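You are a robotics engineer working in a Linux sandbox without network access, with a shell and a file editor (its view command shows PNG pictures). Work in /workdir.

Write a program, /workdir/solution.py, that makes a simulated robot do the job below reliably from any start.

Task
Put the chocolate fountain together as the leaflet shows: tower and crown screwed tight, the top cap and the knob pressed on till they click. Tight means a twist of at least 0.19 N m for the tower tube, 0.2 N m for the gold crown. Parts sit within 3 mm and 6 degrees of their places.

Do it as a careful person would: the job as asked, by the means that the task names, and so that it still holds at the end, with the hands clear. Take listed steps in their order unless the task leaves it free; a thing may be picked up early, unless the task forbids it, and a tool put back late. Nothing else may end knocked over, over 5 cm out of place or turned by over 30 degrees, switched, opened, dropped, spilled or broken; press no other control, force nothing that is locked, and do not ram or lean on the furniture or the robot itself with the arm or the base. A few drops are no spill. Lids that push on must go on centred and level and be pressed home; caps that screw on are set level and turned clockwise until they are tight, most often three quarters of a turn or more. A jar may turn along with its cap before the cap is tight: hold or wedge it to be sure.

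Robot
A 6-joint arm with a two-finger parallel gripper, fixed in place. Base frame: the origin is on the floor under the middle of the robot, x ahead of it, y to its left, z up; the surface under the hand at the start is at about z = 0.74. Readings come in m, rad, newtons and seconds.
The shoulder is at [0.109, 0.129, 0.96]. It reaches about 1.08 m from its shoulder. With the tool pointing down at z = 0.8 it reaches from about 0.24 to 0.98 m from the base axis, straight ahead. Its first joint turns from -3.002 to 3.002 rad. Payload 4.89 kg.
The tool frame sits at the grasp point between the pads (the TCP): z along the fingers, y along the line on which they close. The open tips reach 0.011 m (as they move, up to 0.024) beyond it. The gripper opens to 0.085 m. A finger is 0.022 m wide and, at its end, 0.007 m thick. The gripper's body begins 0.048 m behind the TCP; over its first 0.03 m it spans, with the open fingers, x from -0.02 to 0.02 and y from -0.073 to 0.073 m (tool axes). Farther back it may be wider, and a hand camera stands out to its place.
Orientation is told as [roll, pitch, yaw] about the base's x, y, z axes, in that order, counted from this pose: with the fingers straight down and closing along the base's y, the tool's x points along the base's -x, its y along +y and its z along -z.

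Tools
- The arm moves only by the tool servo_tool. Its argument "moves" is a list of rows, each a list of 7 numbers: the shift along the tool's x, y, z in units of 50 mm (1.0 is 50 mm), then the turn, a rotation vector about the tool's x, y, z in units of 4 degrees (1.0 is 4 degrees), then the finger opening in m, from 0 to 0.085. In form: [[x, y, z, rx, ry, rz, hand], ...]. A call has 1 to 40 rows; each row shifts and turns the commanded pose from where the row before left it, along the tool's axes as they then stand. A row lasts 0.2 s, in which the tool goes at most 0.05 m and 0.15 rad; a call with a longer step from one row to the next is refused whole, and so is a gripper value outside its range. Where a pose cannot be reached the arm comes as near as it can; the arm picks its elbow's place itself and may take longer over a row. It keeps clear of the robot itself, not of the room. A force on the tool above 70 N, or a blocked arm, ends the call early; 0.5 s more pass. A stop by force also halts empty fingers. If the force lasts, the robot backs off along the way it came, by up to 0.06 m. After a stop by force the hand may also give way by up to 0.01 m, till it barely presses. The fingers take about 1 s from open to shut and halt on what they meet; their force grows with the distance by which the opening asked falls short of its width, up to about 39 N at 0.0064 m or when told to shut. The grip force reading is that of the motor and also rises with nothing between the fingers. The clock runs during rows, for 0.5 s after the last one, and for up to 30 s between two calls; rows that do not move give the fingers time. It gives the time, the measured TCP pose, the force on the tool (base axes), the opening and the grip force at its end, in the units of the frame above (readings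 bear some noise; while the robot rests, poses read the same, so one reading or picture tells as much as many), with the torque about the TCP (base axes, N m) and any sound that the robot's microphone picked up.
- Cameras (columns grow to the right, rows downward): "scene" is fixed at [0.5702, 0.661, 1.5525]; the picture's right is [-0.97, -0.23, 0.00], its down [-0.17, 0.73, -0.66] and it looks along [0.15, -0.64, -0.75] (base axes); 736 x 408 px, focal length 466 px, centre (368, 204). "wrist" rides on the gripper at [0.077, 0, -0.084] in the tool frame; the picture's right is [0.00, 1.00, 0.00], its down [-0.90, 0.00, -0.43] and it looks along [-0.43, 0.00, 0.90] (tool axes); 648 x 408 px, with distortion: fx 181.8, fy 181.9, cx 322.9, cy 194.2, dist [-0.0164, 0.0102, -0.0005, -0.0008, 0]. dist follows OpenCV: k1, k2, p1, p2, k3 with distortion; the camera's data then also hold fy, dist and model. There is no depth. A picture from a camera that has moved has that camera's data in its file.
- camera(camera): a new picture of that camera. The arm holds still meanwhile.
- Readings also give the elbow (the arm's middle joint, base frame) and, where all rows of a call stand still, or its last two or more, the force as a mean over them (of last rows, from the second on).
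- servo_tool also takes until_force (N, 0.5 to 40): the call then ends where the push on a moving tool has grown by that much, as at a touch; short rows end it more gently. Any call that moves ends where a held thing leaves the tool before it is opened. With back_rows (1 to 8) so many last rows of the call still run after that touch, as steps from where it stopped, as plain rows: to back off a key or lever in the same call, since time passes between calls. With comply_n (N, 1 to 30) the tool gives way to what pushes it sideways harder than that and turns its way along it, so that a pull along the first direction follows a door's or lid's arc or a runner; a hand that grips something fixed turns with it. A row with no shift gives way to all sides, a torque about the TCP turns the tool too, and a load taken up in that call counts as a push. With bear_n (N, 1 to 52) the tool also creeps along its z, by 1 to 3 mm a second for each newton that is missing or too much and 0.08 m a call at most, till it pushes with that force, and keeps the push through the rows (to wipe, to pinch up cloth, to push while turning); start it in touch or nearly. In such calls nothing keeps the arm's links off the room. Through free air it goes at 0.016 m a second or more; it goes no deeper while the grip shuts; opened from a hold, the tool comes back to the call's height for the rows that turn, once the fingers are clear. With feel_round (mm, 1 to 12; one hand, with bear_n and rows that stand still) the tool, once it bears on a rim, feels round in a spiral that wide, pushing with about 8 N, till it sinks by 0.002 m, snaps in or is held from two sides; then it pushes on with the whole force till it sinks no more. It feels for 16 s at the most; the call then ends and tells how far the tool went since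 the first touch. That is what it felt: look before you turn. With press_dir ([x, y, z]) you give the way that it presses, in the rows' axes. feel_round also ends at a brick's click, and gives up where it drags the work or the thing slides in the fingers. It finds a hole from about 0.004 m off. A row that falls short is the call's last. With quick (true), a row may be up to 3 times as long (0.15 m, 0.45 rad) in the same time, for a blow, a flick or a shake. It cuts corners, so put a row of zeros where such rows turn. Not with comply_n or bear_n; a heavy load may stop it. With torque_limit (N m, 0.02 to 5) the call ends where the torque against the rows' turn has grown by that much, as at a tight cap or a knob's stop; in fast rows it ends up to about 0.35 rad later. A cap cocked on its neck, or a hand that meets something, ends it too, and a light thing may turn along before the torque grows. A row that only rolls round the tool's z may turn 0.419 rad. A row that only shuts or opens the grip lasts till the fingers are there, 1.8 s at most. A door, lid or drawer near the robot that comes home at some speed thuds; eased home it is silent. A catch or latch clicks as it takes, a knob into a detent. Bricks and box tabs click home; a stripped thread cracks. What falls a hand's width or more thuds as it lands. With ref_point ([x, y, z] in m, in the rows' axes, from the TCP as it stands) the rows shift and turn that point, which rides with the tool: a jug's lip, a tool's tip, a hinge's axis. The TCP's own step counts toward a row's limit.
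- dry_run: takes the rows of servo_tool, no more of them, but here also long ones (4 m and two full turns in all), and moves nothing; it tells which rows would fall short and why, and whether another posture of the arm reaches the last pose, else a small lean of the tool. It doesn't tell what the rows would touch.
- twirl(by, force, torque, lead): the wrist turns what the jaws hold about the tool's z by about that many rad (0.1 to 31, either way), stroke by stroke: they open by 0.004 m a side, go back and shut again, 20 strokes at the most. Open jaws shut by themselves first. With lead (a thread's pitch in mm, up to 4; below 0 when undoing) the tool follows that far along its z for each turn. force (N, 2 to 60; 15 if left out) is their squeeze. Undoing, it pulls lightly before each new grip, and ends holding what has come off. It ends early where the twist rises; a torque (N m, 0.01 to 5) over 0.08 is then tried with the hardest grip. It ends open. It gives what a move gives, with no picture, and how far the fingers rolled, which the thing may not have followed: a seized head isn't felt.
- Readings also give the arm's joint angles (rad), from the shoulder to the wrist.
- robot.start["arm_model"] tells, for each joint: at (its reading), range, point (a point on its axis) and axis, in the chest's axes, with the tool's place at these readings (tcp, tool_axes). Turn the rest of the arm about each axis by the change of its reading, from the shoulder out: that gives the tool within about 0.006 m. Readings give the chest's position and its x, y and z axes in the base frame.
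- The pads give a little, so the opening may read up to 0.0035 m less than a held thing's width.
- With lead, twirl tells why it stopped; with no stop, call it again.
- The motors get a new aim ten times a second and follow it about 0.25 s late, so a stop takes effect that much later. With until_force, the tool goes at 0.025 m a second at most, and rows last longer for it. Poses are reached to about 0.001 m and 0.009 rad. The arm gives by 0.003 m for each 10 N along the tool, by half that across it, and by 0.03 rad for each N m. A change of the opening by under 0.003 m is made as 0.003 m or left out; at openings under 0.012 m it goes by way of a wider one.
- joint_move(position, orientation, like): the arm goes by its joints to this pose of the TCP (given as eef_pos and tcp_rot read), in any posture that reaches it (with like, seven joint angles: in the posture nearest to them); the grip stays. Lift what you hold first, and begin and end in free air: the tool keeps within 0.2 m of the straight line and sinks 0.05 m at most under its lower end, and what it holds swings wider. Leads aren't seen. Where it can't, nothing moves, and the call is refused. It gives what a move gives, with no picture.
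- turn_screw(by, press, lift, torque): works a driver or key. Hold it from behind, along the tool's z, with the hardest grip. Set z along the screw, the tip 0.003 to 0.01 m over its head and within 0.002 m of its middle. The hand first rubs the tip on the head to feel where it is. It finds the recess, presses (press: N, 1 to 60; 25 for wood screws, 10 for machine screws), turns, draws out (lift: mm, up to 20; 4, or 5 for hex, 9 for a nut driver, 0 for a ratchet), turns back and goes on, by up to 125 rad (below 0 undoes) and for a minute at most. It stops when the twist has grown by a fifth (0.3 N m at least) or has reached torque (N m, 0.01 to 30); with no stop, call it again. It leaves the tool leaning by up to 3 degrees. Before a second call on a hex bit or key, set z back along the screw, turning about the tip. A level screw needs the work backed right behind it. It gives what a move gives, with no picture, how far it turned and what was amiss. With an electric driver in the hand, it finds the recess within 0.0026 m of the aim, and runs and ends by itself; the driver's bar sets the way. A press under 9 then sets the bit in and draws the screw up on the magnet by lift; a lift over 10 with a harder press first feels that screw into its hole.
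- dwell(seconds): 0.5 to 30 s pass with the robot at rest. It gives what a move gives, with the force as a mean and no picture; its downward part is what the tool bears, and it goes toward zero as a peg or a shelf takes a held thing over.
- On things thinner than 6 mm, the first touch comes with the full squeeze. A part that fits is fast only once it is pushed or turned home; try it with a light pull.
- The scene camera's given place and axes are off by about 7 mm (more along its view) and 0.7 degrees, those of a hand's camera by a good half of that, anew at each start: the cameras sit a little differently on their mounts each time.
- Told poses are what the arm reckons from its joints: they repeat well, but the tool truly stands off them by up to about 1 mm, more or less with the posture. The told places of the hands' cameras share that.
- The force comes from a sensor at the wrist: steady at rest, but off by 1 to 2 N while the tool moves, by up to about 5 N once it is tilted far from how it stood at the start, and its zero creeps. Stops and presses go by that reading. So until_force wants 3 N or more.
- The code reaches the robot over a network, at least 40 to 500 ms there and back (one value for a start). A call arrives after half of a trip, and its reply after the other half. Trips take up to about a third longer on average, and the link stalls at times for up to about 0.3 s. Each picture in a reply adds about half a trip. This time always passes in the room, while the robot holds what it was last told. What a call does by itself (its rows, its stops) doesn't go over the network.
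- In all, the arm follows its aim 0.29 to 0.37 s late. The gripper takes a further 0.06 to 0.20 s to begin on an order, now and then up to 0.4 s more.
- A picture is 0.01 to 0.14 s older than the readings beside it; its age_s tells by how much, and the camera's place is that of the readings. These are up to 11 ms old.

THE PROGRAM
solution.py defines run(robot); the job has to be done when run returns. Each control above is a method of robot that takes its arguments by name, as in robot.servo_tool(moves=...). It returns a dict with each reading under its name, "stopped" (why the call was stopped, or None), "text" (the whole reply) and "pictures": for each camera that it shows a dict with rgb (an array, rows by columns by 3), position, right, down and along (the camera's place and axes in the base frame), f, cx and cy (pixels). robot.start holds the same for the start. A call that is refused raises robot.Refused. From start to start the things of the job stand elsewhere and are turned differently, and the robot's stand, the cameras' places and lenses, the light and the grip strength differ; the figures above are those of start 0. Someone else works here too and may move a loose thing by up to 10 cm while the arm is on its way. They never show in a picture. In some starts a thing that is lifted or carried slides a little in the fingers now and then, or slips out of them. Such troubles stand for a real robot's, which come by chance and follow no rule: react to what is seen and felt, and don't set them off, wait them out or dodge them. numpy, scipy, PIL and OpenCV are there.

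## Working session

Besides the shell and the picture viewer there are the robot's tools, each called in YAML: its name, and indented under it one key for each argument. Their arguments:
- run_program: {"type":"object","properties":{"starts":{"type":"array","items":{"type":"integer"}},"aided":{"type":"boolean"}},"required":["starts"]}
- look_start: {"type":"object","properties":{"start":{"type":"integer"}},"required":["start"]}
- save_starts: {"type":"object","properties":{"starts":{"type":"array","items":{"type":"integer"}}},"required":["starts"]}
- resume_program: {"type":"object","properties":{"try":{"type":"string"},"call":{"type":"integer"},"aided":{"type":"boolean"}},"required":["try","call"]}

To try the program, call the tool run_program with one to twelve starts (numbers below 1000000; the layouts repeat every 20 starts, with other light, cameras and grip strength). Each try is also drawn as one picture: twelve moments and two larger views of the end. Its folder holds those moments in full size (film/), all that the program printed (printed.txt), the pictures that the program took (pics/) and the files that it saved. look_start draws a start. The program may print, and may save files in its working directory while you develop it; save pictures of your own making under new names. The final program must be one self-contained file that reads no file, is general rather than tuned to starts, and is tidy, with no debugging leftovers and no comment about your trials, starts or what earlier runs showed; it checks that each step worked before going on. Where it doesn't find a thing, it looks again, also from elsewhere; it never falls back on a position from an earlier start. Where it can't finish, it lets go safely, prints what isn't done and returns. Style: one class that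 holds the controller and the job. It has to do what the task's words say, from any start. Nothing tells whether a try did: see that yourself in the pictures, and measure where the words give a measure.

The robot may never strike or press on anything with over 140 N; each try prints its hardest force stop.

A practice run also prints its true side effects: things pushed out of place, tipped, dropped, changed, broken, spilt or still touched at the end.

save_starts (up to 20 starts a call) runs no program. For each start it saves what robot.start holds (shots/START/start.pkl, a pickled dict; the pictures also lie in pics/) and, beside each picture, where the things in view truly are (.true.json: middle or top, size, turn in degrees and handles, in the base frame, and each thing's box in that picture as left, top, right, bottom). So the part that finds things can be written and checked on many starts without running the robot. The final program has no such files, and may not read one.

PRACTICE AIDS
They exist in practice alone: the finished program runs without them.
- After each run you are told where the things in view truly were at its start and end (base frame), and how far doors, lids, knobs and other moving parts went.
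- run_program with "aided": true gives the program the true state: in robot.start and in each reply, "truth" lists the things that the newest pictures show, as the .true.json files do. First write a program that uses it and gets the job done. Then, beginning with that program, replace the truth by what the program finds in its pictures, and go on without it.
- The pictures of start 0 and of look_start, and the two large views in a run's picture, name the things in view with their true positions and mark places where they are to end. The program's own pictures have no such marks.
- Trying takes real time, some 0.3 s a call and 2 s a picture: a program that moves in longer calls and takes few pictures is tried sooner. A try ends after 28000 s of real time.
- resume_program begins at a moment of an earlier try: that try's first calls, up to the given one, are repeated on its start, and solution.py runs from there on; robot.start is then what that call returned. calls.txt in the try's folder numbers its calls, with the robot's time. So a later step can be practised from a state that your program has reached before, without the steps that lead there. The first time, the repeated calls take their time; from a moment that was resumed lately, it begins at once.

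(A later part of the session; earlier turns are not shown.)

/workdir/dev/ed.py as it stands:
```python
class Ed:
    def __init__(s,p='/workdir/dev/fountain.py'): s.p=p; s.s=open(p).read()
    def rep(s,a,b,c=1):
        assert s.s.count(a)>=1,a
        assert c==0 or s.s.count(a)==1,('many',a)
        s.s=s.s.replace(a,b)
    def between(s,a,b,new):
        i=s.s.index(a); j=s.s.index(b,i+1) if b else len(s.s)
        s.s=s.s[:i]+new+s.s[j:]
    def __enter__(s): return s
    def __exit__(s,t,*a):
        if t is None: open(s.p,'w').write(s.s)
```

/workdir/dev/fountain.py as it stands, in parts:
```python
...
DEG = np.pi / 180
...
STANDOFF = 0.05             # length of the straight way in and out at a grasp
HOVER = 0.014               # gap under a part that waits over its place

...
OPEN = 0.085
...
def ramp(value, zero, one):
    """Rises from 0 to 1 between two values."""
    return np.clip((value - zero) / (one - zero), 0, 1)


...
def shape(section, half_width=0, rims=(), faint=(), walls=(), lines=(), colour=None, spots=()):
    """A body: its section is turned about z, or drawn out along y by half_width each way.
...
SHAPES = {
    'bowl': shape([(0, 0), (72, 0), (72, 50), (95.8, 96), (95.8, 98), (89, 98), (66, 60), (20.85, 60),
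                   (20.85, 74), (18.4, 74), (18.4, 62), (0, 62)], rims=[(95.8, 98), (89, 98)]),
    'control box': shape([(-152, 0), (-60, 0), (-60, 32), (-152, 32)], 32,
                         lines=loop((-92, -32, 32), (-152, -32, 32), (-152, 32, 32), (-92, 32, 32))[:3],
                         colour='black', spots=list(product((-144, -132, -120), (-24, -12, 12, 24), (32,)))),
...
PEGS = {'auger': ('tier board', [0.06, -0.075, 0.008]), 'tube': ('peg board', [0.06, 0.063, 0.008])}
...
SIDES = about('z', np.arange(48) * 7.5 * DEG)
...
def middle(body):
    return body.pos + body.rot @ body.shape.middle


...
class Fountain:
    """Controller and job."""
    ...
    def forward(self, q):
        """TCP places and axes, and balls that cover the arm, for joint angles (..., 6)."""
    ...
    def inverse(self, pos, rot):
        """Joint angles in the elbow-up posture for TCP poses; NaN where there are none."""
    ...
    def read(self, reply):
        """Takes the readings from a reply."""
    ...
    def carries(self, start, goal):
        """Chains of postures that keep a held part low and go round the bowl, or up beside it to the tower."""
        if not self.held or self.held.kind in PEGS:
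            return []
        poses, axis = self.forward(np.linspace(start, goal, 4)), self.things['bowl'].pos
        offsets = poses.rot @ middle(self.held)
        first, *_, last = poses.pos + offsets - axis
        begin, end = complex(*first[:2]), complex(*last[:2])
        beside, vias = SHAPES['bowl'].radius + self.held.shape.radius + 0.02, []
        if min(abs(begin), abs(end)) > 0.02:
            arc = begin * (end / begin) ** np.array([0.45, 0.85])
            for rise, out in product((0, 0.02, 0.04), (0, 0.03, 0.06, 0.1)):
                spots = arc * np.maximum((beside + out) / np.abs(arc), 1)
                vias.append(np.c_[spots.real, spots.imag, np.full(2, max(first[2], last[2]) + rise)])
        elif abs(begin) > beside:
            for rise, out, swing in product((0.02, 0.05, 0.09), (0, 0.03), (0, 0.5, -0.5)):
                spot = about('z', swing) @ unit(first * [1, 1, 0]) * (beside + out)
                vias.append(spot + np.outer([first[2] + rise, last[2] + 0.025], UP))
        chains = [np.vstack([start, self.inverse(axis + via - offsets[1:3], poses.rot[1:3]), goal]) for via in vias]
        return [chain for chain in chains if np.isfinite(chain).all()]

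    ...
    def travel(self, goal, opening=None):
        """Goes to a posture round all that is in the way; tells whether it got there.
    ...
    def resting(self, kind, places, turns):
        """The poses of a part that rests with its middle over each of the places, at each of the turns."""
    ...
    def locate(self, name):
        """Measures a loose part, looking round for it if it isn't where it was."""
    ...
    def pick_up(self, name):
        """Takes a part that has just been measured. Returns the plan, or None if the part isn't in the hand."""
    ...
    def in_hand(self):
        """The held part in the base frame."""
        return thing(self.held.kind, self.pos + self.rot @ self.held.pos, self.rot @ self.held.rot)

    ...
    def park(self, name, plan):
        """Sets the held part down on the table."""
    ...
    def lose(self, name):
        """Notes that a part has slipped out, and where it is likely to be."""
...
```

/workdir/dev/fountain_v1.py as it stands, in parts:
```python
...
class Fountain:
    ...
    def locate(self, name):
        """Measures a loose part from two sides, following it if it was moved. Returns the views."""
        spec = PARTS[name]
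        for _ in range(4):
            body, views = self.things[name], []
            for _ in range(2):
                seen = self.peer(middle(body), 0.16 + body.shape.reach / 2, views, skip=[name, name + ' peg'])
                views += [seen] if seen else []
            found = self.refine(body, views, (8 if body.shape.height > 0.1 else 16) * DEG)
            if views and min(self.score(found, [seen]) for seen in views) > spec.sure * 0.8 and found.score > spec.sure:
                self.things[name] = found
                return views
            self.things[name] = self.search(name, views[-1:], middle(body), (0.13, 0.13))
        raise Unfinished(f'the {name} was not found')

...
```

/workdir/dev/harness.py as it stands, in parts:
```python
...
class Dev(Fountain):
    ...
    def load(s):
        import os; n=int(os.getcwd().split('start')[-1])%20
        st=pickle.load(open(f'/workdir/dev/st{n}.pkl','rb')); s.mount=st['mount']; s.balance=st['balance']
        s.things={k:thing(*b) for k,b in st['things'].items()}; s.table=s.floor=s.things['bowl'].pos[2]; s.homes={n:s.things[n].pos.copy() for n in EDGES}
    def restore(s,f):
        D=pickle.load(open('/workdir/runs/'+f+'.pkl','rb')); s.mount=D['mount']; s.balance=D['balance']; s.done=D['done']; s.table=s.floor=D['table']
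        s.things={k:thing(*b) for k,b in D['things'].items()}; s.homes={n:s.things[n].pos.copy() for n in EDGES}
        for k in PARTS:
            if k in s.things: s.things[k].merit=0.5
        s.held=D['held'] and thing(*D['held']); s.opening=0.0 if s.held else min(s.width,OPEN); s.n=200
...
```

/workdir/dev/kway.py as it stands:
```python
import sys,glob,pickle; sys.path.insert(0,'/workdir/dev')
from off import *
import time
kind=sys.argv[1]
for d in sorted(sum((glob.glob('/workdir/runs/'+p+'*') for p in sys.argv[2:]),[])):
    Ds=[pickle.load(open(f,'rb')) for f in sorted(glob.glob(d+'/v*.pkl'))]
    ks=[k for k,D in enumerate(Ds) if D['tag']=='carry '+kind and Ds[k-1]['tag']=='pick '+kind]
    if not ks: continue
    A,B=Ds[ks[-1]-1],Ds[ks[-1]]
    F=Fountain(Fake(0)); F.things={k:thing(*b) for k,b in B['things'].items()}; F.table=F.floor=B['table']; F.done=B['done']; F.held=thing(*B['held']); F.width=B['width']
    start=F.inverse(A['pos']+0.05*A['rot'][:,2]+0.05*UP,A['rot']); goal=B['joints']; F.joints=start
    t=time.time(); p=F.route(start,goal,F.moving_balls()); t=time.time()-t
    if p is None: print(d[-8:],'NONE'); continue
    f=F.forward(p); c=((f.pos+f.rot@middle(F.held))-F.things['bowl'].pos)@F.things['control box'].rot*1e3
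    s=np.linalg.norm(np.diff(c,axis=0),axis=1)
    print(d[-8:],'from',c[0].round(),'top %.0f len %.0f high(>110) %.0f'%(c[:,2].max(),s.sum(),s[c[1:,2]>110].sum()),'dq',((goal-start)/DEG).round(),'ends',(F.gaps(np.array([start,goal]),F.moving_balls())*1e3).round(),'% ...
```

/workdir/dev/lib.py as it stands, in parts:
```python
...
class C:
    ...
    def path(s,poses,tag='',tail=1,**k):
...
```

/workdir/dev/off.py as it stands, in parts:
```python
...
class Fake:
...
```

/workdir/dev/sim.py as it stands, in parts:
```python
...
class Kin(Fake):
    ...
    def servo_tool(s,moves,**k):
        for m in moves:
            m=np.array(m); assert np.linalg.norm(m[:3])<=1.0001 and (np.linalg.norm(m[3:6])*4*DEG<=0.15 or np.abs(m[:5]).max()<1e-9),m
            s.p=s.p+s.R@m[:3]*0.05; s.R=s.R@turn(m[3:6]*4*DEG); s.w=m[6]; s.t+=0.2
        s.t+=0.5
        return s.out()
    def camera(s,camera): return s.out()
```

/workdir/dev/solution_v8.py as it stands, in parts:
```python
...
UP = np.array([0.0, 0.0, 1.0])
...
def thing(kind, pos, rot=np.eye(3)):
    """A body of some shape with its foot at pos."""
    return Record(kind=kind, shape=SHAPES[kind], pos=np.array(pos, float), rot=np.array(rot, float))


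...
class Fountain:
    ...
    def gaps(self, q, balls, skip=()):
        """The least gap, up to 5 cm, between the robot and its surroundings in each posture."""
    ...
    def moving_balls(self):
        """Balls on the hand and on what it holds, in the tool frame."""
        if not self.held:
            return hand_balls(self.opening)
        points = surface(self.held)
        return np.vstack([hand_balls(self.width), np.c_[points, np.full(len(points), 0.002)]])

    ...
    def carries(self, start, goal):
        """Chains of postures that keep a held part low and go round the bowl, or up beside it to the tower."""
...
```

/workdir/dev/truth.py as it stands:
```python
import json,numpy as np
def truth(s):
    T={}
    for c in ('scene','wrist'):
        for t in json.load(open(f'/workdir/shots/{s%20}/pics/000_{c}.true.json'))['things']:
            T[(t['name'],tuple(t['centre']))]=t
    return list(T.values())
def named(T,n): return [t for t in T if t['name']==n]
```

```bash
cd /workdir && sed -n 1288,1480p dev/fountain.py
```

```text
    # ------------------------------------------------------------------ choosing a grasp

    def seat(self, name):
        """Where a part's foot is to be put."""
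        box = self.things['control box']
        return self.things['bowl'].pos + box.rot @ [-KNOB_OFFSET if name == 'knob' else 0, 0, PARTS[name].seat]

    def threaded(self, name):
        """Whether a part stands on its place or over it."""
        body = self.things[name]
        return np.linalg.norm((body.pos - self.seat(name))[:2]) < 0.005 and body.rot[2, 2] > 0.95

    def holds(self, name, awkward):
        """The tool's poses in a part's frame at which the pads pinch it, and what each costs."""
        spec = PARTS[name]
        body, long = thing(spec.kind, np.zeros(3)), spec.kind in PEGS
        for radius, low, price in spec.grips:
            balls = hand_balls(2 * radius + 0.002)
            for lean, shift in product(np.arange(-20, 21) * 7.5 * DEG, (0, 1, -1)):
                rot, corner = DOWNWARD @ about('y', lean), HALF_PAD * (abs(np.sin(lean)) + abs(np.cos(lean)))
                shallow = shift * lean > (44 if long else 74) * DEG
                cost = price + (0.6 if shallow else abs(shift)) + (abs(lean) > 110 * DEG)
                pad = np.array([shift * (corner - 0.006), 0, low + corner])
                pos = pad - rot[:, 2] * (finger_tip(2 * radius) - HALF_PAD)
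                if (cost < 1 or awkward) and (distance(body, pos + balls[:, :3] @ rot.T) - balls[:, 3]).min() > -MM:
                    cost += {'auger': 8, 'tube': 0.3}.get(name, 1.5) * lean ** 2
                    yield Record(pos=pos, rot=rot, lean=lean, width=2 * radius, cost=cost)

    def pinches(self, name):
        """Like holds, but level ones round a short part as it lies; they serve to draw it out of a tight spot."""
        body = self.things[name]
        points, centre, axis = surface(body), middle(body), body.rot[:, 2]
        for yaw, lean, shift in product(np.arange(0, 360, 15) * DEG, np.arange(-60, 61, 10) * DEG, (0, 0.007)):
            rot = about('z', np.arctan2(axis[1], axis[0]) + yaw) @ DOWNWARD @ about('y', lean)
            across, skew = (points - centre) @ rot[:, 1], abs(np.sin(2 * yaw)) * np.hypot(*axis[:2])
            width, corner = round(np.ptp(across), 3), HALF_PAD * (abs(np.sin(lean)) + abs(np.cos(lean)))
            if skew < 0.55 and width < 0.058:
                pad = centre + (across.min() + width / 2) * rot[:, 1] - shift * unit(rot[:, 2] * [1, 1, 0])
                pad[2] = max(pad[2], points[:, 2].min() + corner + 0.004)
                pos = pad - rot[:, 2] * (finger_tip(width) - HALF_PAD)
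                yield Record(pos=(pos - body.pos) @ body.rot, rot=body.rot.T @ rot, lean=lean, width=width,
                             cost=3 * skew + 100 * shift + lean ** 2)

    @staticmethod
    def strain(q, gaps, wanted):
        """A cost for postures that are near the arm's limits or near other things."""
        excess = [(0.7 - q[..., 2]) / 0.4, (np.abs(q[..., 5]) - 2.6) / 0.3,
                  (np.abs(q[..., 4] - np.pi / 2) - 0.7) / 0.3, 1.7 * (1 - gaps / wanted)]
        return np.square(np.maximum(excess, 0)).sum(0)

    def way_out(self, name):
        """The shift that takes a part off where it lies without pushing anything."""
        body, spec = self.things[name], PARTS[name]
        if self.threaded(name):
            return (self.table + spec.mouth + HOVER - body.pos[2]) * UP
        ways = np.array([UP] + sum((around(np.sin(a * DEG), np.cos(a * DEG), 12) for a in (25, 45, 65)), []))
        steps, points = np.array([0.1, 0.2, 0.4, 0.7, 1]) * STANDOFF, surface(body)
        cost = 0.002 * angle_between(ways, UP)
        for other, obstacle in self.things.items():
            if other not in (name, name + ' peg'):
                wanted = np.minimum(distance(obstacle, points).min() + 0.2 * steps, 0.1 * steps)
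                later = distance(obstacle, points + ways[:, None, None] * steps[:, None, None]).min(2)
                cost += np.maximum(wanted - later, 0).max(1)
        return STANDOFF * ways[cost.argmin() if body.rot[2, 2] < 0.95 or name not in PEGS else 0]

    def picks(self, name, holds, sides):
        """All ways to take hold of a part from the given sides and lift it."""
        body, skip, lift, found = self.things[name], [name, name + ' peg'], self.way_out(name), []
        turned = body.rot @ sides
        for width in sorted({hold.width for hold in holds}):
            some = [hold for hold in holds if hold.width == width]
            pos = np.concatenate([body.pos + turned @ hold.pos for hold in some])
            rot = np.concatenate([turned @ hold.rot for hold in some])
            left, least = np.arange(len(pos)), np.ones(len(pos))
            for share in (0, 0.5, 1):
                gaps = self.room(pos[left] + share * lift, rot[left], hand_balls(width), skip)
                least[left] = np.minimum(least[left], gaps + 0.002)
                left = left[least[left] > 0.003]
            pos, rot, q = pos[left], rot[left], self.inverse(pos[left], rot[left])
            way_in = pos - np.array([0, 0.3, 0.6, 1])[:, None, None] * STANDOFF * rot[..., 2]
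            openings, costs = width + np.array([0.026, 0.016, 0.009]), []
            for opening, price in zip(openings, (0, 0.4, 1.2)):
                gaps = np.minimum(least[left], self.room(way_in, rot, hand_balls(opening), skip).min(0))
                costs.append(np.where(gaps > 0.002, price + self.strain(q, gaps, 0.01), np.inf))
            costs += 0.1 * np.abs(q - self.joints).sum(1)
            for place, axes in self.mishaps:
                alike = np.abs(rot[..., 1] @ axes[:, 1]) ** 8 * np.maximum(rot[..., 2] @ axes[:, 2], 0) ** 8
                costs += 4 * alike * np.exp(-np.square((pos - place) / 0.02).sum(1))
            for k, posture, cost in zip(left, q, costs.T):
                hold, side = some[k // len(sides)], k % len(sides)
                if np.isfinite(cost.min()):
                    found.append(Record(hold=hold, side=side, posture=posture, opening=openings[cost.argmin()],
                                        lift=lift, cost=cost.min() + hold.cost))
        return sorted(found, key=lambda pick: pick.cost)

    def placings(self, name, hold):
        """For each side from which a part held that way can be put on: the posture above, the fall and the cost."""
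        spec, frame = PARTS[name], self.things['control box'].rot
        rises, balls = np.linspace(spec.mouth + HOVER - spec.seat, 0, 14), hand_balls(hold.width + 0.008)
        pos, rot = self.seat(name) + frame @ SIDES @ hold.pos, frame @ SIDES @ hold.rot
        path = pos + rises[:, None, None] * UP
        gaps = np.minimum.accumulate(self.room(path, rot, balls, [name]), 0)
        needed = 0.0015 if hold.width < 0.045 and name != 'tube' else 0.004
        lowest = np.maximum((gaps > needed).sum(0) - 1, 0)
        falls, q = rises[lowest], self.inverse(path[0], rot)
        retreat = self.room(path[lowest, np.arange(len(SIDES))] - STANDOFF * rot[..., 2], rot, balls, [name])
        cost = self.strain(q, np.minimum(gaps[0], retreat), 0.012)
        cost += np.square(falls / 0.055) + (name == 'tube') * falls / 0.008
        longest = np.clip(spec.mouth - spec.seat - 0.03, 0, 0.12 if self.slack and name in RINGS else 0.06)
        return q, falls, np.where((gaps[0] > needed) & (retreat > needed) & (falls <= longest), cost, np.inf)

    def rests(self, name, as_it_lies=False):
        """Poses at free spots of the table in which a part may be set down, and what each costs."""
        spec, box = PARTS[name], self.things['control box']
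        form, places = SHAPES[spec.kind], self.grid(box.pos, (0.12, 0.42), 0.015, box.rot)
        heights = self.ground(places[:, None] + np.array(around(form.radius + 0.005, 0)), BOARDS)
        places = np.c_[places[:, :2], heights.max(1)][np.ptp(heights, axis=1) < 0.002]
        obstacles = [body for other, body in self.things.items() if other != name and other not in BOARDS]
        room = np.min([distance(body, places + height * UP) for body in obstacles for height in (0.01, 0.08)], 0)
        merit, spots = np.minimum(room, 0.1) - 0.1 * np.linalg.norm(places - self.shoulder, axis=1), []
        for _ in range(6):
            spots.append(places[merit.argmax()])
            merit[np.linalg.norm(places - spots[-1], axis=1) < 0.06] = -1
        tipped = [] if 'tier' in name else [(50, 1), (120, 15)] if name == 'cap' else [(90, 4)]
        tilts = [(np.eye(3), 0)] + [(about('y', way * tilt * DEG), cost) for tilt, cost in tipped for way in (1, -1)]
        tilts = [(self.things[name].rot, 0)] if as_it_lies else tilts
        turns = np.concatenate([SIDES[::3] @ tilt for tilt, _ in tilts])
        costs = np.tile(np.repeat([cost for _, cost in tilts], len(SIDES[::3])), len(spots))
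        pos, rot = self.resting(spec.kind, np.array(spots), turns)
        points = pos[:, None] + form.skin @ rot.transpose(0, 2, 1)
        clear = np.min([distance(body, points).min(1) for body in obstacles], 0) > 0.015
        return Record(pos=pos[clear], rot=rot[clear], costs=costs[clear])

    def parkings(self, name, hold, rests):
        """For each of the rests: the posture above it with a part held that way, no fall, and the cost."""
        pos, rot = rests.pos + rests.rot @ hold.pos, rests.rot @ hold.rot
        path = np.array([pos + STANDOFF * UP, pos, pos - STANDOFF * rot[..., 2]])
        gaps, q = self.room(path, rot, hand_balls(hold.width + 0.011), [name]).min(0), self.inverse(path[0], rot)
        return q, np.zeros(len(q)), np.where(gaps > 0.002, rests.costs + self.strain(q, gaps, 0.012), np.inf)

    def destination(self, name, pick, rests=None):
        """The best way to put a part on, or down on one of the rests, after that pick; None if there is none."""
        hold = pick.hold
        if not hasattr(hold, 'options'):
            hold.options = self.parkings(name, hold, rests) if rests else self.placings(name, hold)
        postures, falls, costs = hold.options
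        costs = costs + 0.1 * np.nan_to_num(np.abs(postures - pick.posture).sum(1))
        if name == 'auger' and not rests:
            costs[(np.arange(len(SIDES)) - pick.side) % (len(SIDES) // 4) > 0] = np.inf
        if not np.isfinite(costs).any():
            return None
        best = costs.argmin()
        return Record(**dict(vars(pick), cost=pick.cost + costs[best], above=postures[best], fall=falls[best],
                             parks=bool(rests)))

    def options(self, name, awkward=False, parks=False, draws=False):
        """Ways to pick a part up and put it on, the cheapest first.

        With parks they set it down elsewhere instead, and with draws as well they don't turn it over meanwhile.
        """
        holds, sides = list(self.holds(name, awkward)), SIDES
        if parks and not any(np.isfinite(self.placings(name, hold)[2]).any() for hold in holds):
            return []
        if draws:
            holds, sides = list(self.pinches(name)), SIDES[:1]
        rests, found = self.rests(name, draws) if parks else None, []
        for pick in self.picks(name, holds, sides):
            if len(found) > 20 and pick.cost > min(plan.cost for plan in found):
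                break
            found += filter(None, [self.destination(name, pick, rests)])
        return sorted(found, key=lambda plan: plan.cost)

    def escapes(self, name):
        """Ways to draw a short part into the open if it lies close by the base or the leaflet."""
        gap = min(distance(self.things[other], surface(self.things[name])).min() for other in BASE + ['leaflet'])
        return self.options(name, True, parks=True, draws=True) if gap < 0.035 and name not in PEGS else []

    def plans(self, name):
        """The easiest ways to handle a part: at once, by way of the table, after making room, or with less margin."""
        for slack in (0, 0.004, 0.008):
            self.slack = slack
            found = self.escapes(name) if len(self.mishaps) > 2 else []
            found = found or self.options(name) or self.options(name, awkward=True)
            found = found or self.options(name, True, parks=True) or self.escapes(name)
            if not found and not slack and self.make_room(name):
                found = self.options(name, awkward=True) or self.options(name, True, parks=True) or self.escapes(name)
            if found:
                return found
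        raise Unfinished(f'the {name} is out of reach')

    # ------------------------------------------------------------------ making room
```

```bash
cd /workdir && PYTHONPATH=dev python3 - <<'E'
from ed import Ed
with Ed() as e:
    e.rep('''        poses, axis = self.forward(np.linspace(start, goal, 4)), self.things['bowl'].pos
        offsets = poses.rot @ middle(self.held)
        first, *_, last = poses.pos + offsets - axis
        begin, end = complex(*first[:2]), complex(*last[:2])
        beside, vias = SHAPES['bowl'].radius + self.held.shape.radius + 0.02, []
        if min(abs(begin), abs(end)) > 0.02:
            arc = begin * (end / begin) ** np.array([0.45, 0.85])
            for rise, out in product((0, 0.02, 0.04), (0, 0.03, 0.06, 0.1)):
                spots = arc * np.maximum((beside + out) / np.abs(arc), 1)
                vias.append(np.c_[spots.real, spots.imag, np.full(2, max(first[2], last[2]) + rise)])
''','''        ends, axis, offset = self.forward([start, goal]), self.things['bowl'].pos, middle(self.held)
        first, last = ends.pos + ends.rot @ offset - axis
        begin, end = complex(*first[:2]), complex(*last[:2])
        beside, vias, chains = SHAPES['bowl'].radius + self.held.shape.radius + 0.02, [], []
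        if min(abs(begin), abs(end)) > 0.02:
            shares = np.arange(1, 10) / 10
            tracks = begin + (end - begin) * shares, begin * (end / begin) ** shares
            for rise, out, track in product((0, 0.01, 0.025, 0.05, 0.08), (0, 0.02, 0.05, 0.1), tracks):
                spots = unit_circle(track) * np.maximum(beside + out, np.abs(track))
                heights = np.maximum(first[2] + rise, last[2] * ramp(np.abs(track - end), 0.17, 0.07))
                vias.append(np.c_[spots.real, spots.imag, heights])
''')
    e.rep("unit_circle(track)","np.exp(1j * np.angle(track))")
    e.rep('''        chains = [np.vstack([start, self.inverse(axis + via - offsets[1:3], poses.rot[1:3]), goal]) for via in vias]
        return''','''        for via in vias:
            rot = self.forward(np.linspace(start, goal, len(via) + 2)[1:-1]).rot
            chains.append(np.vstack([start, self.inverse(axis + via - rot @ offset, rot), goal]))
        return''')
    e.rep('''        return STANDOFF * ways[cost.argmin() if body.rot[2, 2] < 0.95 or name not in PEGS else 0]
''','''        best = cost.argmin() if body.rot[2, 2] < 0.95 or name not in PEGS else 0
        return ways[best] * (SKIM if name == 'knob' and not best else STANDOFF)
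''')
    e.rep('''HOVER = 0.014 ''','''SKIM = 0.018                # the knob's way runs along the table's edge, so it is lifted no more than this
HOVER = 0.014 ''')
E
sed -i 's/0.05\*UP,A/0.018*UP,A/' dev/kway.py
sed -i "s/'dq',((goal-start)\/DEG).round(),/'meanz %.0f umin %.0f'%((s*c[1:,2]).sum()\/s.sum(),c[:,0].min()),/" dev/kway.py
python3 dev/kway.py knob 051 053 050
```

```text
start212 from [ 101. -363.   26.] top 70 len 499 high(>110) 0 meanz 43 umin -150 ends [13. 13.] 0.1s
start214 from [ -98. -280.   35.] top 69 len 308 high(>110) 0 meanz 46 umin -159 ends [16. 13.] 0.0s
start215 from [  34. -237.   35.] top 69 len 332 high(>110) 0 meanz 46 umin -136 ends [16. 16.] 0.1s
start216 from [ -24. -291.   34.] top 69 len 334 high(>110) 0 meanz 46 umin -145 ends [14. 12.] 0.1s
start217 from [  77. -350.   27.] top 71 len 470 high(>110) 0 meanz 43 umin -150 ends [10. 14.] 0.1s
start218 from [-109. -311.   35.] top 69 len 341 high(>110) 0 meanz 46 umin -168 ends [16. 14.] 0.0s
start219 from [-114. -302.   36.] top 68 len 330 high(>110) 0 meanz 46 umin -167 ends [16. 12.] 0.0s
start220 from [ -87. -356.   27.] top 69 len 392 high(>110) 0 meanz 54 umin -170 ends [15. 12.] 0.1s
start221 from [ -97. -349.   27.] top 71 len 383 high(>110) 0 meanz 45 umin -172 ends [ 9. 14.] 0.1s
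start222 from [ -59. -341.   27.] top 70 len 385 high(>110) 0 meanz 45 umin -161 ends [15. 13.] 0.1s
start223 from [  26. -345.   27.] top 70 len 428 high(>110) 0 meanz 54 umin -152 ends [14. 12.] 0.1s
start224 from [-103. -246.   35.] top 70 len 257 high(>110) 0 meanz 49 umin -128 ends [16. 14.] 0.0s
start225 from [ -90. -226.   41.] top 69 len 236 high(>110) 0 meanz 52 umin -127 ends [16. 15.] 0.0s
start226 from [-115. -312.   35.] top 68 len 340 high(>110) 0 meanz 45 umin -170 ends [16. 14.] 0.1s
start227 from [ -95. -306.   34.] top 69 len 338 high(>110) 0 meanz 45 umin -163 ends [15. 12.] 0.0s
start228 from [  46. -238.   35.] top 70 len 350 high(>110) 0 meanz 46 umin -147 ends [16. 12.] 0.1s
start229 from [ -88. -338.   32.] top 70 len 372 high(>110) 0 meanz 58 umin -167 ends [14. 13.] 0.1s
start230 from [ -76. -342.   32.] top 70 len 380 high(>110) 0 meanz 49 umin -166 ends [16. 17.] 0.1s
start231 from [ -73. -331.   28.] top 156 len 410 high(>110) 158 meanz 97 umin -140 ends [16. 12.] 1.0s
start232 from [ 100. -364.   27.] top 71 len 499 high(>110) 0 meanz 43 umin -151 ends [14. 15.] 0.1s
start233 from [-118. -321.   34.] top 69 len 350 high(>110) 0 meanz 44 umin -172 ends [14. 12.] 0.1s
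start234 from [ -94. -279.   35.] top 70 len 309 high(>110) 0 meanz 47 umin -157 ends [16. 13.] 0.1s
start235 from [  32. -237.   35.] top 68 len 330 high(>110) 0 meanz 45 umin -136 ends [16. 16.] 0.1s
start236 from [ -26. -290.   36.] top 68 len 344 high(>110) 0 meanz 45 umin -149 ends [16. 14.] 0.1s
start237 from [  80. -351.   28.] top 67 len 472 high(>110) 0 meanz 43 umin -150 ends [11. 15.] 0.1s
start238 from [-109. -312.   35.] top 69 len 341 high(>110) 0 meanz 46 umin -168 ends [16. 13.] 0.1s
start239 from [-112. -305.   35.] top 70 len 334 high(>110) 0 meanz 46 umin -168 ends [16. 13.] 0.1s
start240 from [ -85. -356.   26.] top 69 len 394 high(>110) 0 meanz 53 umin -171 ends [15. 12.] 0.2s
start241 from [-146. -366.   26.] top 72 len 396 high(>110) 0 meanz 45 umin -189 ends [15. 13.] 0.1s
start242 from [ -62. -341.   27.] top 69 len 383 high(>110) 0 meanz 45 umin -161 ends [16. 13.] 0.1s
start243 from [  26. -345.   26.] top 71 len 429 high(>110) 0 meanz 53 umin -152 ends [14. 14.] 0.2s
start244 from [-105. -247.   35.] top 68 len 270 high(>110) 0 meanz 48 umin -155 ends [16. 14.] 0.1s
start245 from [ -55. -282.   34.] top 70 len 325 high(>110) 0 meanz 46 umin -151 ends [14. 14.] 0.1s
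start251 from [ -81. -322.   28.] top 192 len 440 high(>110) 244 meanz 117 umin -130 ends [15.  9.] 0.3s
start271 from [ -69. -329.   26.] top 155 len 409 high(>110) 161 meanz 96 umin -138 ends [13. 13.] 1.2s
```

```bash
cd /workdir && PYTHONPATH=dev python3 - <<'E'
from ed import Ed
with Ed() as e:
    e.rep('''            tracks = begin + (end - begin) * shares, begin * (end / begin) ** shares
            for rise, out, track in product((0, 0.01, 0.025, 0.05, 0.08), (0, 0.02, 0.05, 0.1), tracks):
''','''            line, arc = begin + (end - begin) * shares, begin * (end / begin) ** shares
            choices = product((0, 0.01, 0.025, 0.05, 0.08), (0, 0.01, 0.02, 0.05, 0.1), (0, 0.04))
            for rise, out, bow in sorted(choices, key=sum):
                track = arc if bow else line
''')
E
python3 dev/kway.py knob 051 053 050 045
```

```text
start140 from [ -82. -355.   27.] top 77 len 385 high(>110) 0 meanz 73 umin -127 ends [14. 12.] 0.1s
start141 from [-102. -348.   27.] top 69 len 369 high(>110) 0 meanz 55 umin -144 ends [ 9. 12.] 0.1s
start142 from [ -57. -341.   28.] top 71 len 386 high(>110) 0 meanz 46 umin -161 ends [16. 13.] 0.1s
start143 from [  26. -346.   26.] top 76 len 414 high(>110) 0 meanz 72 umin -134 ends [14. 13.] 0.2s
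start144 from [-105. -247.   34.] top 69 len 269 high(>110) 0 meanz 49 umin -147 ends [15. 13.] 0.1s
start145 from [ -56. -280.   34.] top 69 len 312 high(>110) 0 meanz 47 umin -146 ends [15. 13.] 0.1s
start146 from [-114. -313.   35.] top 68 len 328 high(>110) 0 meanz 46 umin -145 ends [15. 12.] 0.1s
start147 from [ -94. -307.   34.] top 68 len 329 high(>110) 0 meanz 45 umin -146 ends [14. 14.] 0.1s
start148 from [  46. -238.   36.] top 69 len 344 high(>110) 0 meanz 46 umin -136 ends [17. 12.] 0.1s
start149 from [ -87. -338.   33.] top 70 len 353 high(>110) 0 meanz 60 umin -135 ends [14. 13.] 0.1s
start150 from [ -77. -342.   32.] top 70 len 357 high(>110) 0 meanz 59 umin -127 ends [16. 15.] 0.1s
start151 from [ -63. -333.   26.] top 106 len 427 high(>110) 0 meanz 95 umin -162 ends [13. 11.] 0.2s
start212 from [ 101. -363.   26.] top 70 len 499 high(>110) 0 meanz 43 umin -150 ends [13. 13.] 0.1s
start214 from [ -98. -280.   35.] top 69 len 300 high(>110) 0 meanz 48 umin -146 ends [16. 13.] 0.1s
start215 from [  34. -237.   35.] top 69 len 332 high(>110) 0 meanz 46 umin -136 ends [16. 16.] 0.1s
start216 from [ -24. -291.   34.] top 69 len 334 high(>110) 0 meanz 46 umin -145 ends [14. 12.] 0.1s
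start217 from [  77. -350.   27.] top 71 len 470 high(>110) 0 meanz 43 umin -150 ends [10. 14.] 0.2s
start218 from [-109. -311.   35.] top 69 len 329 high(>110) 0 meanz 47 umin -145 ends [16. 14.] 0.1s
start219 from [-114. -302.   36.] top 68 len 320 high(>110) 0 meanz 47 umin -145 ends [16. 12.] 0.1s
start220 from [ -87. -356.   27.] top 69 len 377 high(>110) 0 meanz 56 umin -144 ends [15. 12.] 0.1s
start221 from [ -97. -349.   27.] top 71 len 370 high(>110) 0 meanz 56 umin -144 ends [ 9. 14.] 0.1s
start222 from [ -59. -341.   27.] top 70 len 385 high(>110) 0 meanz 45 umin -161 ends [15. 13.] 0.1s
start223 from [  26. -345.   27.] top 77 len 412 high(>110) 0 meanz 73 umin -133 ends [14. 12.] 0.2s
start224 from [-103. -246.   35.] top 70 len 257 high(>110) 0 meanz 49 umin -128 ends [16. 14.] 0.0s
start225 from [ -90. -226.   41.] top 69 len 236 high(>110) 0 meanz 52 umin -127 ends [16. 15.] 0.1s
start226 from [-115. -312.   35.] top 68 len 327 high(>110) 0 meanz 46 umin -145 ends [16. 14.] 0.1s
start227 from [ -95. -306.   34.] top 69 len 328 high(>110) 0 meanz 46 umin -145 ends [15. 12.] 0.1s
start228 from [  46. -238.   35.] top 70 len 340 high(>110) 0 meanz 62 umin -146 ends [16. 12.] 0.1s
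start229 from [ -88. -338.   32.] top 70 len 354 high(>110) 0 meanz 59 umin -135 ends [14. 13.] 0.1s
start230 from [ -76. -342.   32.] top 70 len 357 high(>110) 0 meanz 59 umin -129 ends [16. 17.] 0.1s
start231 from [ -73. -331.   28.] top 156 len 410 high(>110) 158 meanz 97 umin -140 ends [16. 12.] 1.1s
start232 from [ 100. -364.   27.] top 71 len 499 high(>110) 0 meanz 43 umin -151 ends [14. 15.] 0.1s
start233 from [-118. -321.   34.] top 69 len 337 high(>110) 0 meanz 45 umin -145 ends [14. 12.] 0.0s
start234 from [ -94. -279.   35.] top 70 len 301 high(>110) 0 meanz 48 umin -146 ends [16. 13.] 0.1s
start235 from [  32. -237.   35.] top 68 len 330 high(>110) 0 meanz 45 umin -136 ends [16. 16.] 0.1s
start236 from [ -26. -290.   36.] top 68 len 331 high(>110) 0 meanz 47 umin -145 ends [16. 14.] 0.1s
start237 from [  80. -351.   28.] top 67 len 472 high(>110) 0 meanz 43 umin -150 ends [11. 15.] 0.2s
start238 from [-109. -312.   35.] top 69 len 341 high(>110) 0 meanz 46 umin -168 ends [16. 13.] 0.1s
start239 from [-112. -305.   35.] top 70 len 323 high(>110) 0 meanz 47 umin -146 ends [16. 13.] 0.1s
start240 from [ -85. -356.   26.] top 76 len 389 high(>110) 0 meanz 72 umin -134 ends [15. 12.] 0.2s
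start241 from [-146. -366.   26.] top 72 len 382 high(>110) 0 meanz 46 umin -146 ends [15. 13.] 0.1s
start242 from [ -62. -341.   27.] top 69 len 383 high(>110) 0 meanz 45 umin -161 ends [16. 13.] 0.1s
start243 from [  26. -345.   26.] top 76 len 412 high(>110) 0 meanz 72 umin -133 ends [14. 14.] 0.2s
start244 from [-105. -247.   35.] top 68 len 267 high(>110) 0 meanz 49 umin -147 ends [16. 14.] 0.1s
start245 from [ -55. -282.   34.] top 70 len 325 high(>110) 0 meanz 46 umin -151 ends [14. 14.] 0.1s
start251 from [ -81. -322.   28.] top 192 len 440 high(>110) 244 meanz 117 umin -130 ends [15.  9.] 0.4s
start271 from [ -69. -329.   26.] top 155 len 409 high(>110) 161 meanz 96 umin -138 ends [13. 13.] 1.3s
```

```bash
cd /workdir && PYTHONPATH=dev python3 - <<'E'
from ed import Ed
with Ed() as e:
    e.rep('''sorted(choices, key=sum):''','''sorted(choices, key=lambda choice: np.dot(choice, (2, 1, 1))):''')
E
python3 dev/kway.py knob 053 050 | awk '{print $1,$(NF-7),$(NF-6),$(NF-5),$(NF-4),$NF}' | tr '\n' ';'; echo
grep -n "" runs/053_start240/log.txt | tail -14; tail -32 runs/053_start240/calls.txt | head -14; python3 - <<'E'
import pickle,glob
for f in sorted(glob.glob('/workdir/runs/053_start240/v*.pkl'))[-12:]:
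    D=pickle.load(open(f,'rb')); print(f[-8:],D['tag'],D['time'],len(D['done']))
E
```

```text
start212 meanz 43 umin -150 0.2s;start214 meanz 48 umin -146 0.1s;start215 meanz 46 umin -136 0.1s;start216 meanz 46 umin -145 0.1s;start217 meanz 43 umin -150 0.2s;start218 meanz 47 umin -145 0.1s;start219 meanz 47 umin -145 0.1s;start220 meanz 56 umin -144 0.2s;start221 45 umin -172 ends 0.1s;start222 meanz 45 umin -161 0.1s;start223 meanz 54 umin -152 0.2s;start236 meanz 47 umin -145 0.1s;start237 meanz 43 umin -150 0.1s;start238 meanz 46 umin -168 0.1s;start239 meanz 47 umin -146 0.1s;start240 meanz 53 umin -171 0.2s;start241 meanz 46 umin -146 0.1s;start242 meanz 45 umin -161 0.1s;start243 meanz 53 umin -152 0.2s;start244 meanz 49 umin -147 0.0s;start245 meanz 46 umin -151 0.1s;start251 meanz 117 umin -130 0.4s;start271 meanz 96 umin -138 1.1s;
63: 671 picked lean 0 w 0.0161 fall 0 c0.2 slack 0
64: 676 kept 0.45 err [ 0.3  0.1 -0.4] tilt 0.5/1 slid 0.45 x0.00 err [ 0.3  0.1 -0.4] tilt 0.5/1
65: 676 bowl 0.69 n 169 moved [-0.3  0.3  0. ]
66: 684 > carry cap p[0.8032, -0.0489, 1.0217] F[0.2, -0.4, 1.8] w0.0161 ['heard: snap', 'stopped in row 8: the force on the tool changed by as much as was asked; the commanded pose now lies on the ro']
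67: 689 confirm 0.68 at 1, high 0.43 at 4
68: 696 pin 0.69 [ 0.4  0.4 -1.2]
69: 704 KNOB v67 inspect S0.74 trust 1.95 err [-0.1 -0.6  0.5] tilt 1.2/0
70: 710 standoff 0.67 of 0.74
71: 723 picked lean -7 w 0.0271 fall 0 c0.7 slack 0
72: 723 knobway top 69
73: 727 kept 0.53 err [ 0.7 -0.7  0.5] tilt 0.9/1 slid 0.53 x0.00 err [ 0.7 -0.7  0.5] tilt 0.9/1
74: 727 bowl 0.62 n 66 moved [ 0.4  0.  -0.1]
75: 734 > carry knob p[0.6743, -0.047, 0.8012] F[-0.2, -1.7, -0.6] w0.0271 ['heard: snap', 'stopped in row 6: the force on the tool changed by as much as was asked; the commanded pose now lies on the ro']
76: 739 confirm 0.75 at 0, high 0.59 at 4
310 685.1 s servo_tool
311 686.9 s servo_tool
312 688.7 s servo_tool
313 689.1 s camera
314 692.3 s servo_tool
315 692.7 s camera
316 696.0 s servo_tool
317 696.4 s camera
318 700.5 s servo_tool
319 700.9 s camera
320 703.8 s servo_tool
321 704.2 s camera
322 710.0 s servo_tool
323 710.4 s camera
v060.pkl locate cap 652.8 9
v061.pkl pick cap 658.3 9
v062.pkl carry cap 675.7 9
v063.pkl confirm cap 688.7 9
v064.pkl box 692.3 10
v065.pkl box 696.0 10
v066.pkl locate knob 700.5 10
v067.pkl locate knob 703.8 10
v068.pkl pick knob 710.0 10
v069.pkl carry knob 726.8 10
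v070.pkl confirm knob 738.7 10
v071.pkl confirm knob 742.0 11
```

```bash
cd /workdir && cat > dev/kdrop.py <<'E'
from harness import *
import fountain, fountain_v8
class KD(Dev):
    cut=None
    def send(s,rows,**o):
        if s.cut is None or not s.held or len(rows)<3: return super().send(rows,**o)
        k=int(s.cut*len(rows)); s.cut=None
        op=np.zeros(len(rows)); op[k:]=min(s.width+0.012,OPEN); rows=rows[:k+3]; op=op[:k+3]
        s.read(s.robot.servo_tool(moves=np.c_[rows[:,:3]/0.05,rows[:,3:]/(4*DEG),op].tolist())); raise Slipped
    def rests(s,name,as_it_lies=False):
        pos,rot=s.resting('knob',s.origin[None],SIDES[::3])
        return Record(pos=pos,rot=rot,costs=np.zeros(len(pos)))
def trial(robot,f,old,cuts):
    F=KD(robot); F.restore(f)
    if old: KD.carries=fountain_v8.Fountain.carries; fountain.SKIM=0.05
    rel=lambda p:((np.array(p)-F.things['bowl'].pos)@F.things['control box'].rot*1e3).round()
    F.locate('knob'); F.origin=middle(F.things['knob'])
    for cut in cuts:
        F.mishaps=[]; F.slack=0
        plan=F.pick_up('knob')
        if not plan: F.locate('knob'); continue
        F.cut=cut
        try: F.travel(plan.above)
        except Slipped:
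            at=rel(middle(F.in_hand())); Fountain.lose(F,'knob'); robot.dwell(seconds=2)
            T=[t for c in ('scene','wrist') for t in robot.camera(camera=c).get('truth',[]) if t['name']=='red knob']
            print('cut',cut,at,'->',sorted({'%s t%d'%(rel(t['centre']),t['tilt']) for t in T}))
            if T and T[0]['centre'][2]<0.5: return
        F.locate('knob')
        for _ in range(3):
            plan=F.pick_up('knob')
            if plan:
                plan.parks=False; F.park('knob',plan)
            F.locate('knob')
            if np.linalg.norm(middle(F.things['knob'])-F.origin)<0.02: break
E
cat > solution.py <<'E'
import sys; sys.path.insert(0,'/workdir/dev')
from kdrop import *
import builtins
def run(robot):
    Fountain.lose.__globals__['print']=lambda *a:None
    trial(robot,'053_start240/v065',False,[0.05,0.15,0.25,0.35,0.45,0.1,0.2,0.3,0.4,0.55,0.65,0.5,0.6])
E
```

```text
(no output)
```

resume_program:
  try: "053_start240"
  call: 317
  aided: true

```text
start 240: the program crashed; ended at 1031 s after 188 calls; force stops 0; side effects: none; picture: runs/056_start240/film.png
truly, at the start (base frame, m): fountain base middle [0.774, -0.048, 0.789], turned -90.0 degrees; auger middle [0.85, 0.145, 0.837], turned -86.0 degrees; pierced guard ring middle [0.778, 0.14, 0.761], turned -86.0 degrees; large fountain tier middle [0.852, 0.307, 0.764], turned -27.0 degrees; black spacer middle [0.704, 0.125, 0.759], turned -111.0 degrees; middle fountain tier middle [0.853, -0.378, 0.764], turned 61.0 degrees; black spacer middle [0.689, -0.178, 0.757], turned 92.0 degrees; small fountain tier middle [0.711, 0.251, 0.765], turned -86.0 degrees; tower tube middle [0.902, -0.195, 0.765], turned 56.0 degrees; gold crown middle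 [0.778, -0.214, 0.761], turned -90.0 degrees; white top cap middle [0.743, -0.334, 0.761], turned -4.0 degrees; red knob middle [0.716, -0.403, 0.749], turned -166.0 degrees; blue tier board middle [0.785, 0.216, 0.751], turned -86.0 degrees
truly, at the end (base frame, m): fountain base middle [0.774, -0.048, 0.789], turned -90.0 degrees; large fountain tier middle [0.804, -0.048, 0.863], turned -59.0 degrees; middle fountain tier middle [0.803, -0.048, 0.905], turned 80.0 degrees; small fountain tier middle [0.803, -0.048, 0.947], turned -111.0 degrees; gold crown middle [0.803, -0.048, 0.977], turned 95.0 degrees; white top cap middle [0.803, -0.048, 0.997], turned 18.0 degrees; red knob middle [0.667, -0.248, 0.749], turned -23.0 degrees; blue peg board middle [0.79, -0.276, 0.752], turned -90.0 degrees
cut 0.05 [-122. -299.   53.] -> ['[ -96. -354.    8.] t0']
cut 0.15 [-147. -249.   52.] -> ['[-121. -359.   12.] t90']
cut 0.25 [-124. -235.   41.] -> ['[-170. -330.   12.] t90']
cut 0.35 [-152. -191.   31.] -> ['[-135. -200.    8.] t180']
Traceback (most recent call last):
  File "solution.py", line 6, in run
    trial(robot,'053_start240/v065',False,[0.05,0.15,0.25,0.35,0.45,0.1,0.2,0.3,0.4,0.55,0.65,0.5,0.6])
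    ~~~~~^^^^^^^^^^^^^^^^^^^^^^^^^^^^^^^^^^^^^^^^^^^^^^^^^^^^^^^^^^^^^^^^^^^^^^^^^^^^^^^^^^^^^^^^^^^^^^
  File "/workdir/dev/kdrop.py", line 31, in trial
    plan=F.pick_up('knob')
  File "/workdir/dev/harness.py", line 45, in pick_up
    s.tag='pick '+name; s.plan=None; p=super().pick_up(name); q=s.plan
                                       ~~~~~~~~~~~~~~~^^^^^^
  File "/workdir/dev/fountain.py", line 1584, in pick_up
    for plan in self.plans(name)[:8]:
                ~~~~~~~~~~^^^^^^
  File "/workdir/dev/fountain.py", line 1484, in plans
    raise Unfinished(f'the {name} is out of reach')
fountain.Unfinished: the knob is out of reach
```

```bash
cd /workdir && cp dev/solution_v8.py solution.py && cat > /tmp/kb.py <<'E'
import sys,glob,pickle; sys.path.insert(0,'/workdir/dev')
from off import *
for d in sys.argv[1:]:
    d='/workdir/runs/'+d
    Ds=[pickle.load(open(f,'rb')) for f in sorted(glob.glob(d+'/v*.pkl'))]
    ks=[k for k,D in enumerate(Ds) if D['tag']=='carry knob' and Ds[k-1]['tag']=='pick knob']
    A,B=Ds[ks[-1]-1],Ds[ks[-1]]
    F=Fountain(Fake(0)); F.things={k:thing(*b) for k,b in B['things'].items()}; F.table=F.floor=B['table']; F.done=B['done']; F.held=thing(*B['held']); F.width=B['width']
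    start=F.inverse(A['pos']+0.05*A['rot'][:,2]+0.018*UP,A['rot']); goal=B['joints']; F.joints=start
    print(d[-8:],'dq',((goal-start)/DEG).round())
    balls=F.moving_balls()
    for ch in F.carries(start,goal)[:8]:
        f=F.forward(ch); c=((f.pos+f.rot@middle(F.held))-F.things['bowl'].pos)@F.things['control box'].rot*1e3
        g=F.gaps(ch,balls); k=g[1:-1].argmin()+1
        who=min(F.things,key=lambda n:F.gaps(ch[k],balls,[m for m in F.things if m!=n]))
        print('  z1 %.0f'%c[1,2],'worst %.0f at'%(g[k]*1e3),c[k].round(),who)
E
python3 /tmp/kb.py 053_start240 053_start243 053_start241 051_start230
```

```text
start240 dq [ 24. -21.  32.  15.  -2. -35.]
  z1 26 worst 7 at [ -94. -285.   26.] peg board
  z1 26 worst 7 at [ -94. -285.   26.] peg board
  z1 26 worst 7 at [ -94. -285.   26.] peg board
  z1 36 worst 9 at [-115. -107.   43.] bowl
  z1 36 worst 9 at [-115. -107.   43.] bowl
  z1 26 worst 7 at [-119. -308.   26.] peg board
  z1 36 worst 9 at [-115. -107.   43.] bowl
  z1 26 worst 7 at [-119. -308.   26.] peg board
start243 dq [ 15. -39.  66.  29.  -3. -18.]
  z1 26 worst -7 at [ -82. -104.   40.] bowl
  z1 26 worst -9 at [ -87. -109.   40.] bowl
  z1 26 worst -1 at [ -67. -138.   26.] bowl
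  z1 36 worst -7 at [ -82. -104.   40.] bowl
  z1 36 worst -9 at [ -87. -109.   40.] bowl
  z1 26 worst 7 at [ -28. -312.   26.] peg board
  z1 36 worst 0 at [ -93. -117.   40.] bowl
  z1 26 worst 7 at [ -28. -312.   26.] peg board
start241 dq [ 19. -29.  46.  16.  -0.  -1.]
  z1 26 worst 6 at [-129.  -37.   72.] small tier
  z1 26 worst 7 at [-144. -329.   26.] peg board
  z1 26 worst 7 at [-144. -329.   26.] peg board
  z1 36 worst 6 at [-129.  -37.   72.] small tier
  z1 36 worst 11 at [-134.  -38.   72.] small tier
  z1 26 worst 15 at [-168. -309.   26.] bowl
  z1 36 worst 17 at [-144. -329.   36.] peg board
  z1 26 worst 15 at [-168. -309.   26.] bowl
start230 dq [ 23. -29.  51.  36.  10.  -3.]
  z1 32 worst 10 at [ -82. -308.   32.] peg board
  z1 32 worst 10 at [ -82. -308.   32.] peg board
  z1 32 worst 10 at [ -82. -308.   32.] peg board
  z1 42 worst 13 at [-125.  -35.   70.] bowl
  z1 42 worst 13 at [-113. -103.   47.] bowl
  z1 32 worst 14 at [-110. -298.   32.] peg board
  z1 42 worst 13 at [-113. -103.   47.] bowl
  z1 32 worst 14 at [-110. -298.   32.] peg board
```

```bash
cd /workdir && python3 - <<'E'
s=open('dev/kdrop.py').read()
s=s.replace("""        pos,rot=s.resting('knob',s.origin""","""        if not s.homing: return super().rests(name,as_it_lies)
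        pos,rot=s.resting('knob',s.origin""").replace("    cut=None\n","    cut=None; homing=False\n")
s=s.replace("""                plan.parks=False; F.park('knob',plan)""","""                F.homing=not plan.parks; F.park('knob',plan); F.homing=False""")
s=s.replace("for _ in range(3):","for _ in range(4):")
open('dev/kdrop.py','w').write(s)
E
cat > solution.py <<'E'
import sys; sys.path.insert(0,'/workdir/dev')
from kdrop import *
def run(robot):
    Fountain.lose.__globals__['print']=lambda *a:None
    trial(robot,'053_start240/v065',False,[0.35,0.05,0.15,0.25,0.45,0.1,0.2,0.3,0.4,0.55,0.65,0.5,0.6])
E
```

```text
(no output)
```

resume_program:
  try: "053_start240"
  call: 317
  aided: true

```text
start 240: the program crashed; ended at 1809 s after 596 calls; force stops 0; side effects: none; picture: runs/057_start240/film.png
truly, at the start (base frame, m): fountain base middle [0.774, -0.048, 0.789], turned -90.0 degrees; auger middle [0.85, 0.145, 0.837], turned -86.0 degrees; pierced guard ring middle [0.778, 0.14, 0.761], turned -86.0 degrees; large fountain tier middle [0.852, 0.307, 0.764], turned -27.0 degrees; black spacer middle [0.704, 0.125, 0.759], turned -111.0 degrees; middle fountain tier middle [0.853, -0.378, 0.764], turned 61.0 degrees; black spacer middle [0.689, -0.178, 0.757], turned 92.0 degrees; small fountain tier middle [0.711, 0.251, 0.765], turned -86.0 degrees; tower tube middle [0.902, -0.195, 0.765], turned 56.0 degrees; gold crown middle [0.778, -0.214, 0.761], turned -90.0 degrees; white top cap middle [0.743, -0.334, 0.761], turned -4.0 degrees; red knob middle [0.716, -0.403, 0.749], turned -166.0 degrees; blue tier board middle [0.785, 0.216, 0.751], turned -86.0 degrees
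truly, at the end (base frame, m): fountain base middle [0.774, -0.048, 0.789], turned -90.0 degrees; pierced guard ring middle [0.804, -0.048, 0.815], turned -102.0 degrees; large fountain tier middle [0.804, -0.048, 0.863], turned -59.0 degrees; middle fountain tier middle [0.803, -0.048, 0.905], turned 80.0 degrees; small fountain tier middle [0.803, -0.048, 0.947], turned -111.0 degrees; gold crown middle [0.803, -0.048, 0.977], turned 95.0 degrees; white top cap middle [0.803, -0.048, 0.997], turned 18.0 degrees; red knob middle [0.627, -0.189, 0.749], turned 65.0 degrees; blue peg board middle [0.791, -0.277, 0.752], turned -90.0 degrees
9.   52.] -> ['[-150. -233.    8.] t0']
cut 0.05 [-125. -297.   52.] -> ['[ -90. -342.    8.] t0']
cut 0.15 [-101. -227.   38.] -> ['[ -92. -304.   16.] t0']
cut 0.25 [-159. -213.   39.] -> ['[-184. -299.    8.] t180']
cut 0.45 [-114.  -89.   55.] -> ['[-154.  -78.    8.] t180']
cut 0.1 [ -96. -197.   39.] -> ['[ -99. -197.   16.] t0']
cut 0.2 [-101. -236.   52.] -> ['[ -93. -316.   16.] t0']
cut 0.3 [-107. -174.   40.] -> ['[ -99. -250.   16.] t0']
cut 0.4 [-110. -151.   51.] -> ['[ -96. -224.   16.] t0']
cut 0.55 [-157.  -82.   69.] -> ['[-117. -140.   16.] t0']
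cut 0.65 [-123.  -42.   70.] -> ['[-112.  -55.    8.] t180']
cut 0.5 [-114.  -91.   54.] -> ['[-203. -115.    8.] t180']
Traceback (most recent call last):
  File "solution.py", line 5, in run
    trial(robot,'053_start240/v065',False,[0.35,0.05,0.15,0.25,0.45,0.1,0.2,0.3,0.4,0.55,0.65,0.5,0.6])
    ~~~~~^^^^^^^^^^^^^^^^^^^^^^^^^^^^^^^^^^^^^^^^^^^^^^^^^^^^^^^^^^^^^^^^^^^^^^^^^^^^^^^^^^^^^^^^^^^^^^
  File "/workdir/dev/kdrop.py", line 34, in trial
    F.homing=not plan.parks; F.park('knob',plan); F.homing=False
                             ~~~~~~^^^^^^^^^^^^^
  File "/workdir/dev/harness.py", line 52, in park
    s.note('PARK '+name); super().park(name,plan)
                          ~~~~~~~~~~~~^^^^^^^^^^^
  File "/workdir/dev/fountain.py", line 1656, in park
    if plan and self.travel(plan.above):
                ~~~~~~~~~~~^^^^^^^^^^^^
  File "/workdir/dev/harness.py", line 65, in travel
    r=super().travel(goal,opening)
  File "/workdir/dev/fountain.py", line 583, in travel
    arrived = self.follow(poses.pos, poses.rot, step=0.03 if self.held else 0.045)
  File "/workdir/dev/fountain.py", line 494, in follow
    return all(self.send(rows[i:i + 40], **options) for i in range(0, len(rows), 40))
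  File "/workdir/dev/fountain.py", line 494, in <genexpr>
    return all(self.send(rows[i:i + 40], **options) for i in range(0, len(rows), 40))
               ~~~~~~~~~^^^^^^^^^^^^^^^^^^^^^^^^^^^
  File "/workdir/dev/kdrop.py", line 6, in send
    if s.cut is None or not s.held or len(rows)<3: return super().send(rows,**o)
                                                          ~~~~~~~~~~~~^^^^^^^^^^
  File "/workdir/dev/fountain.py", line 474, in send
    raise Slipped
fountain.Slipped
```

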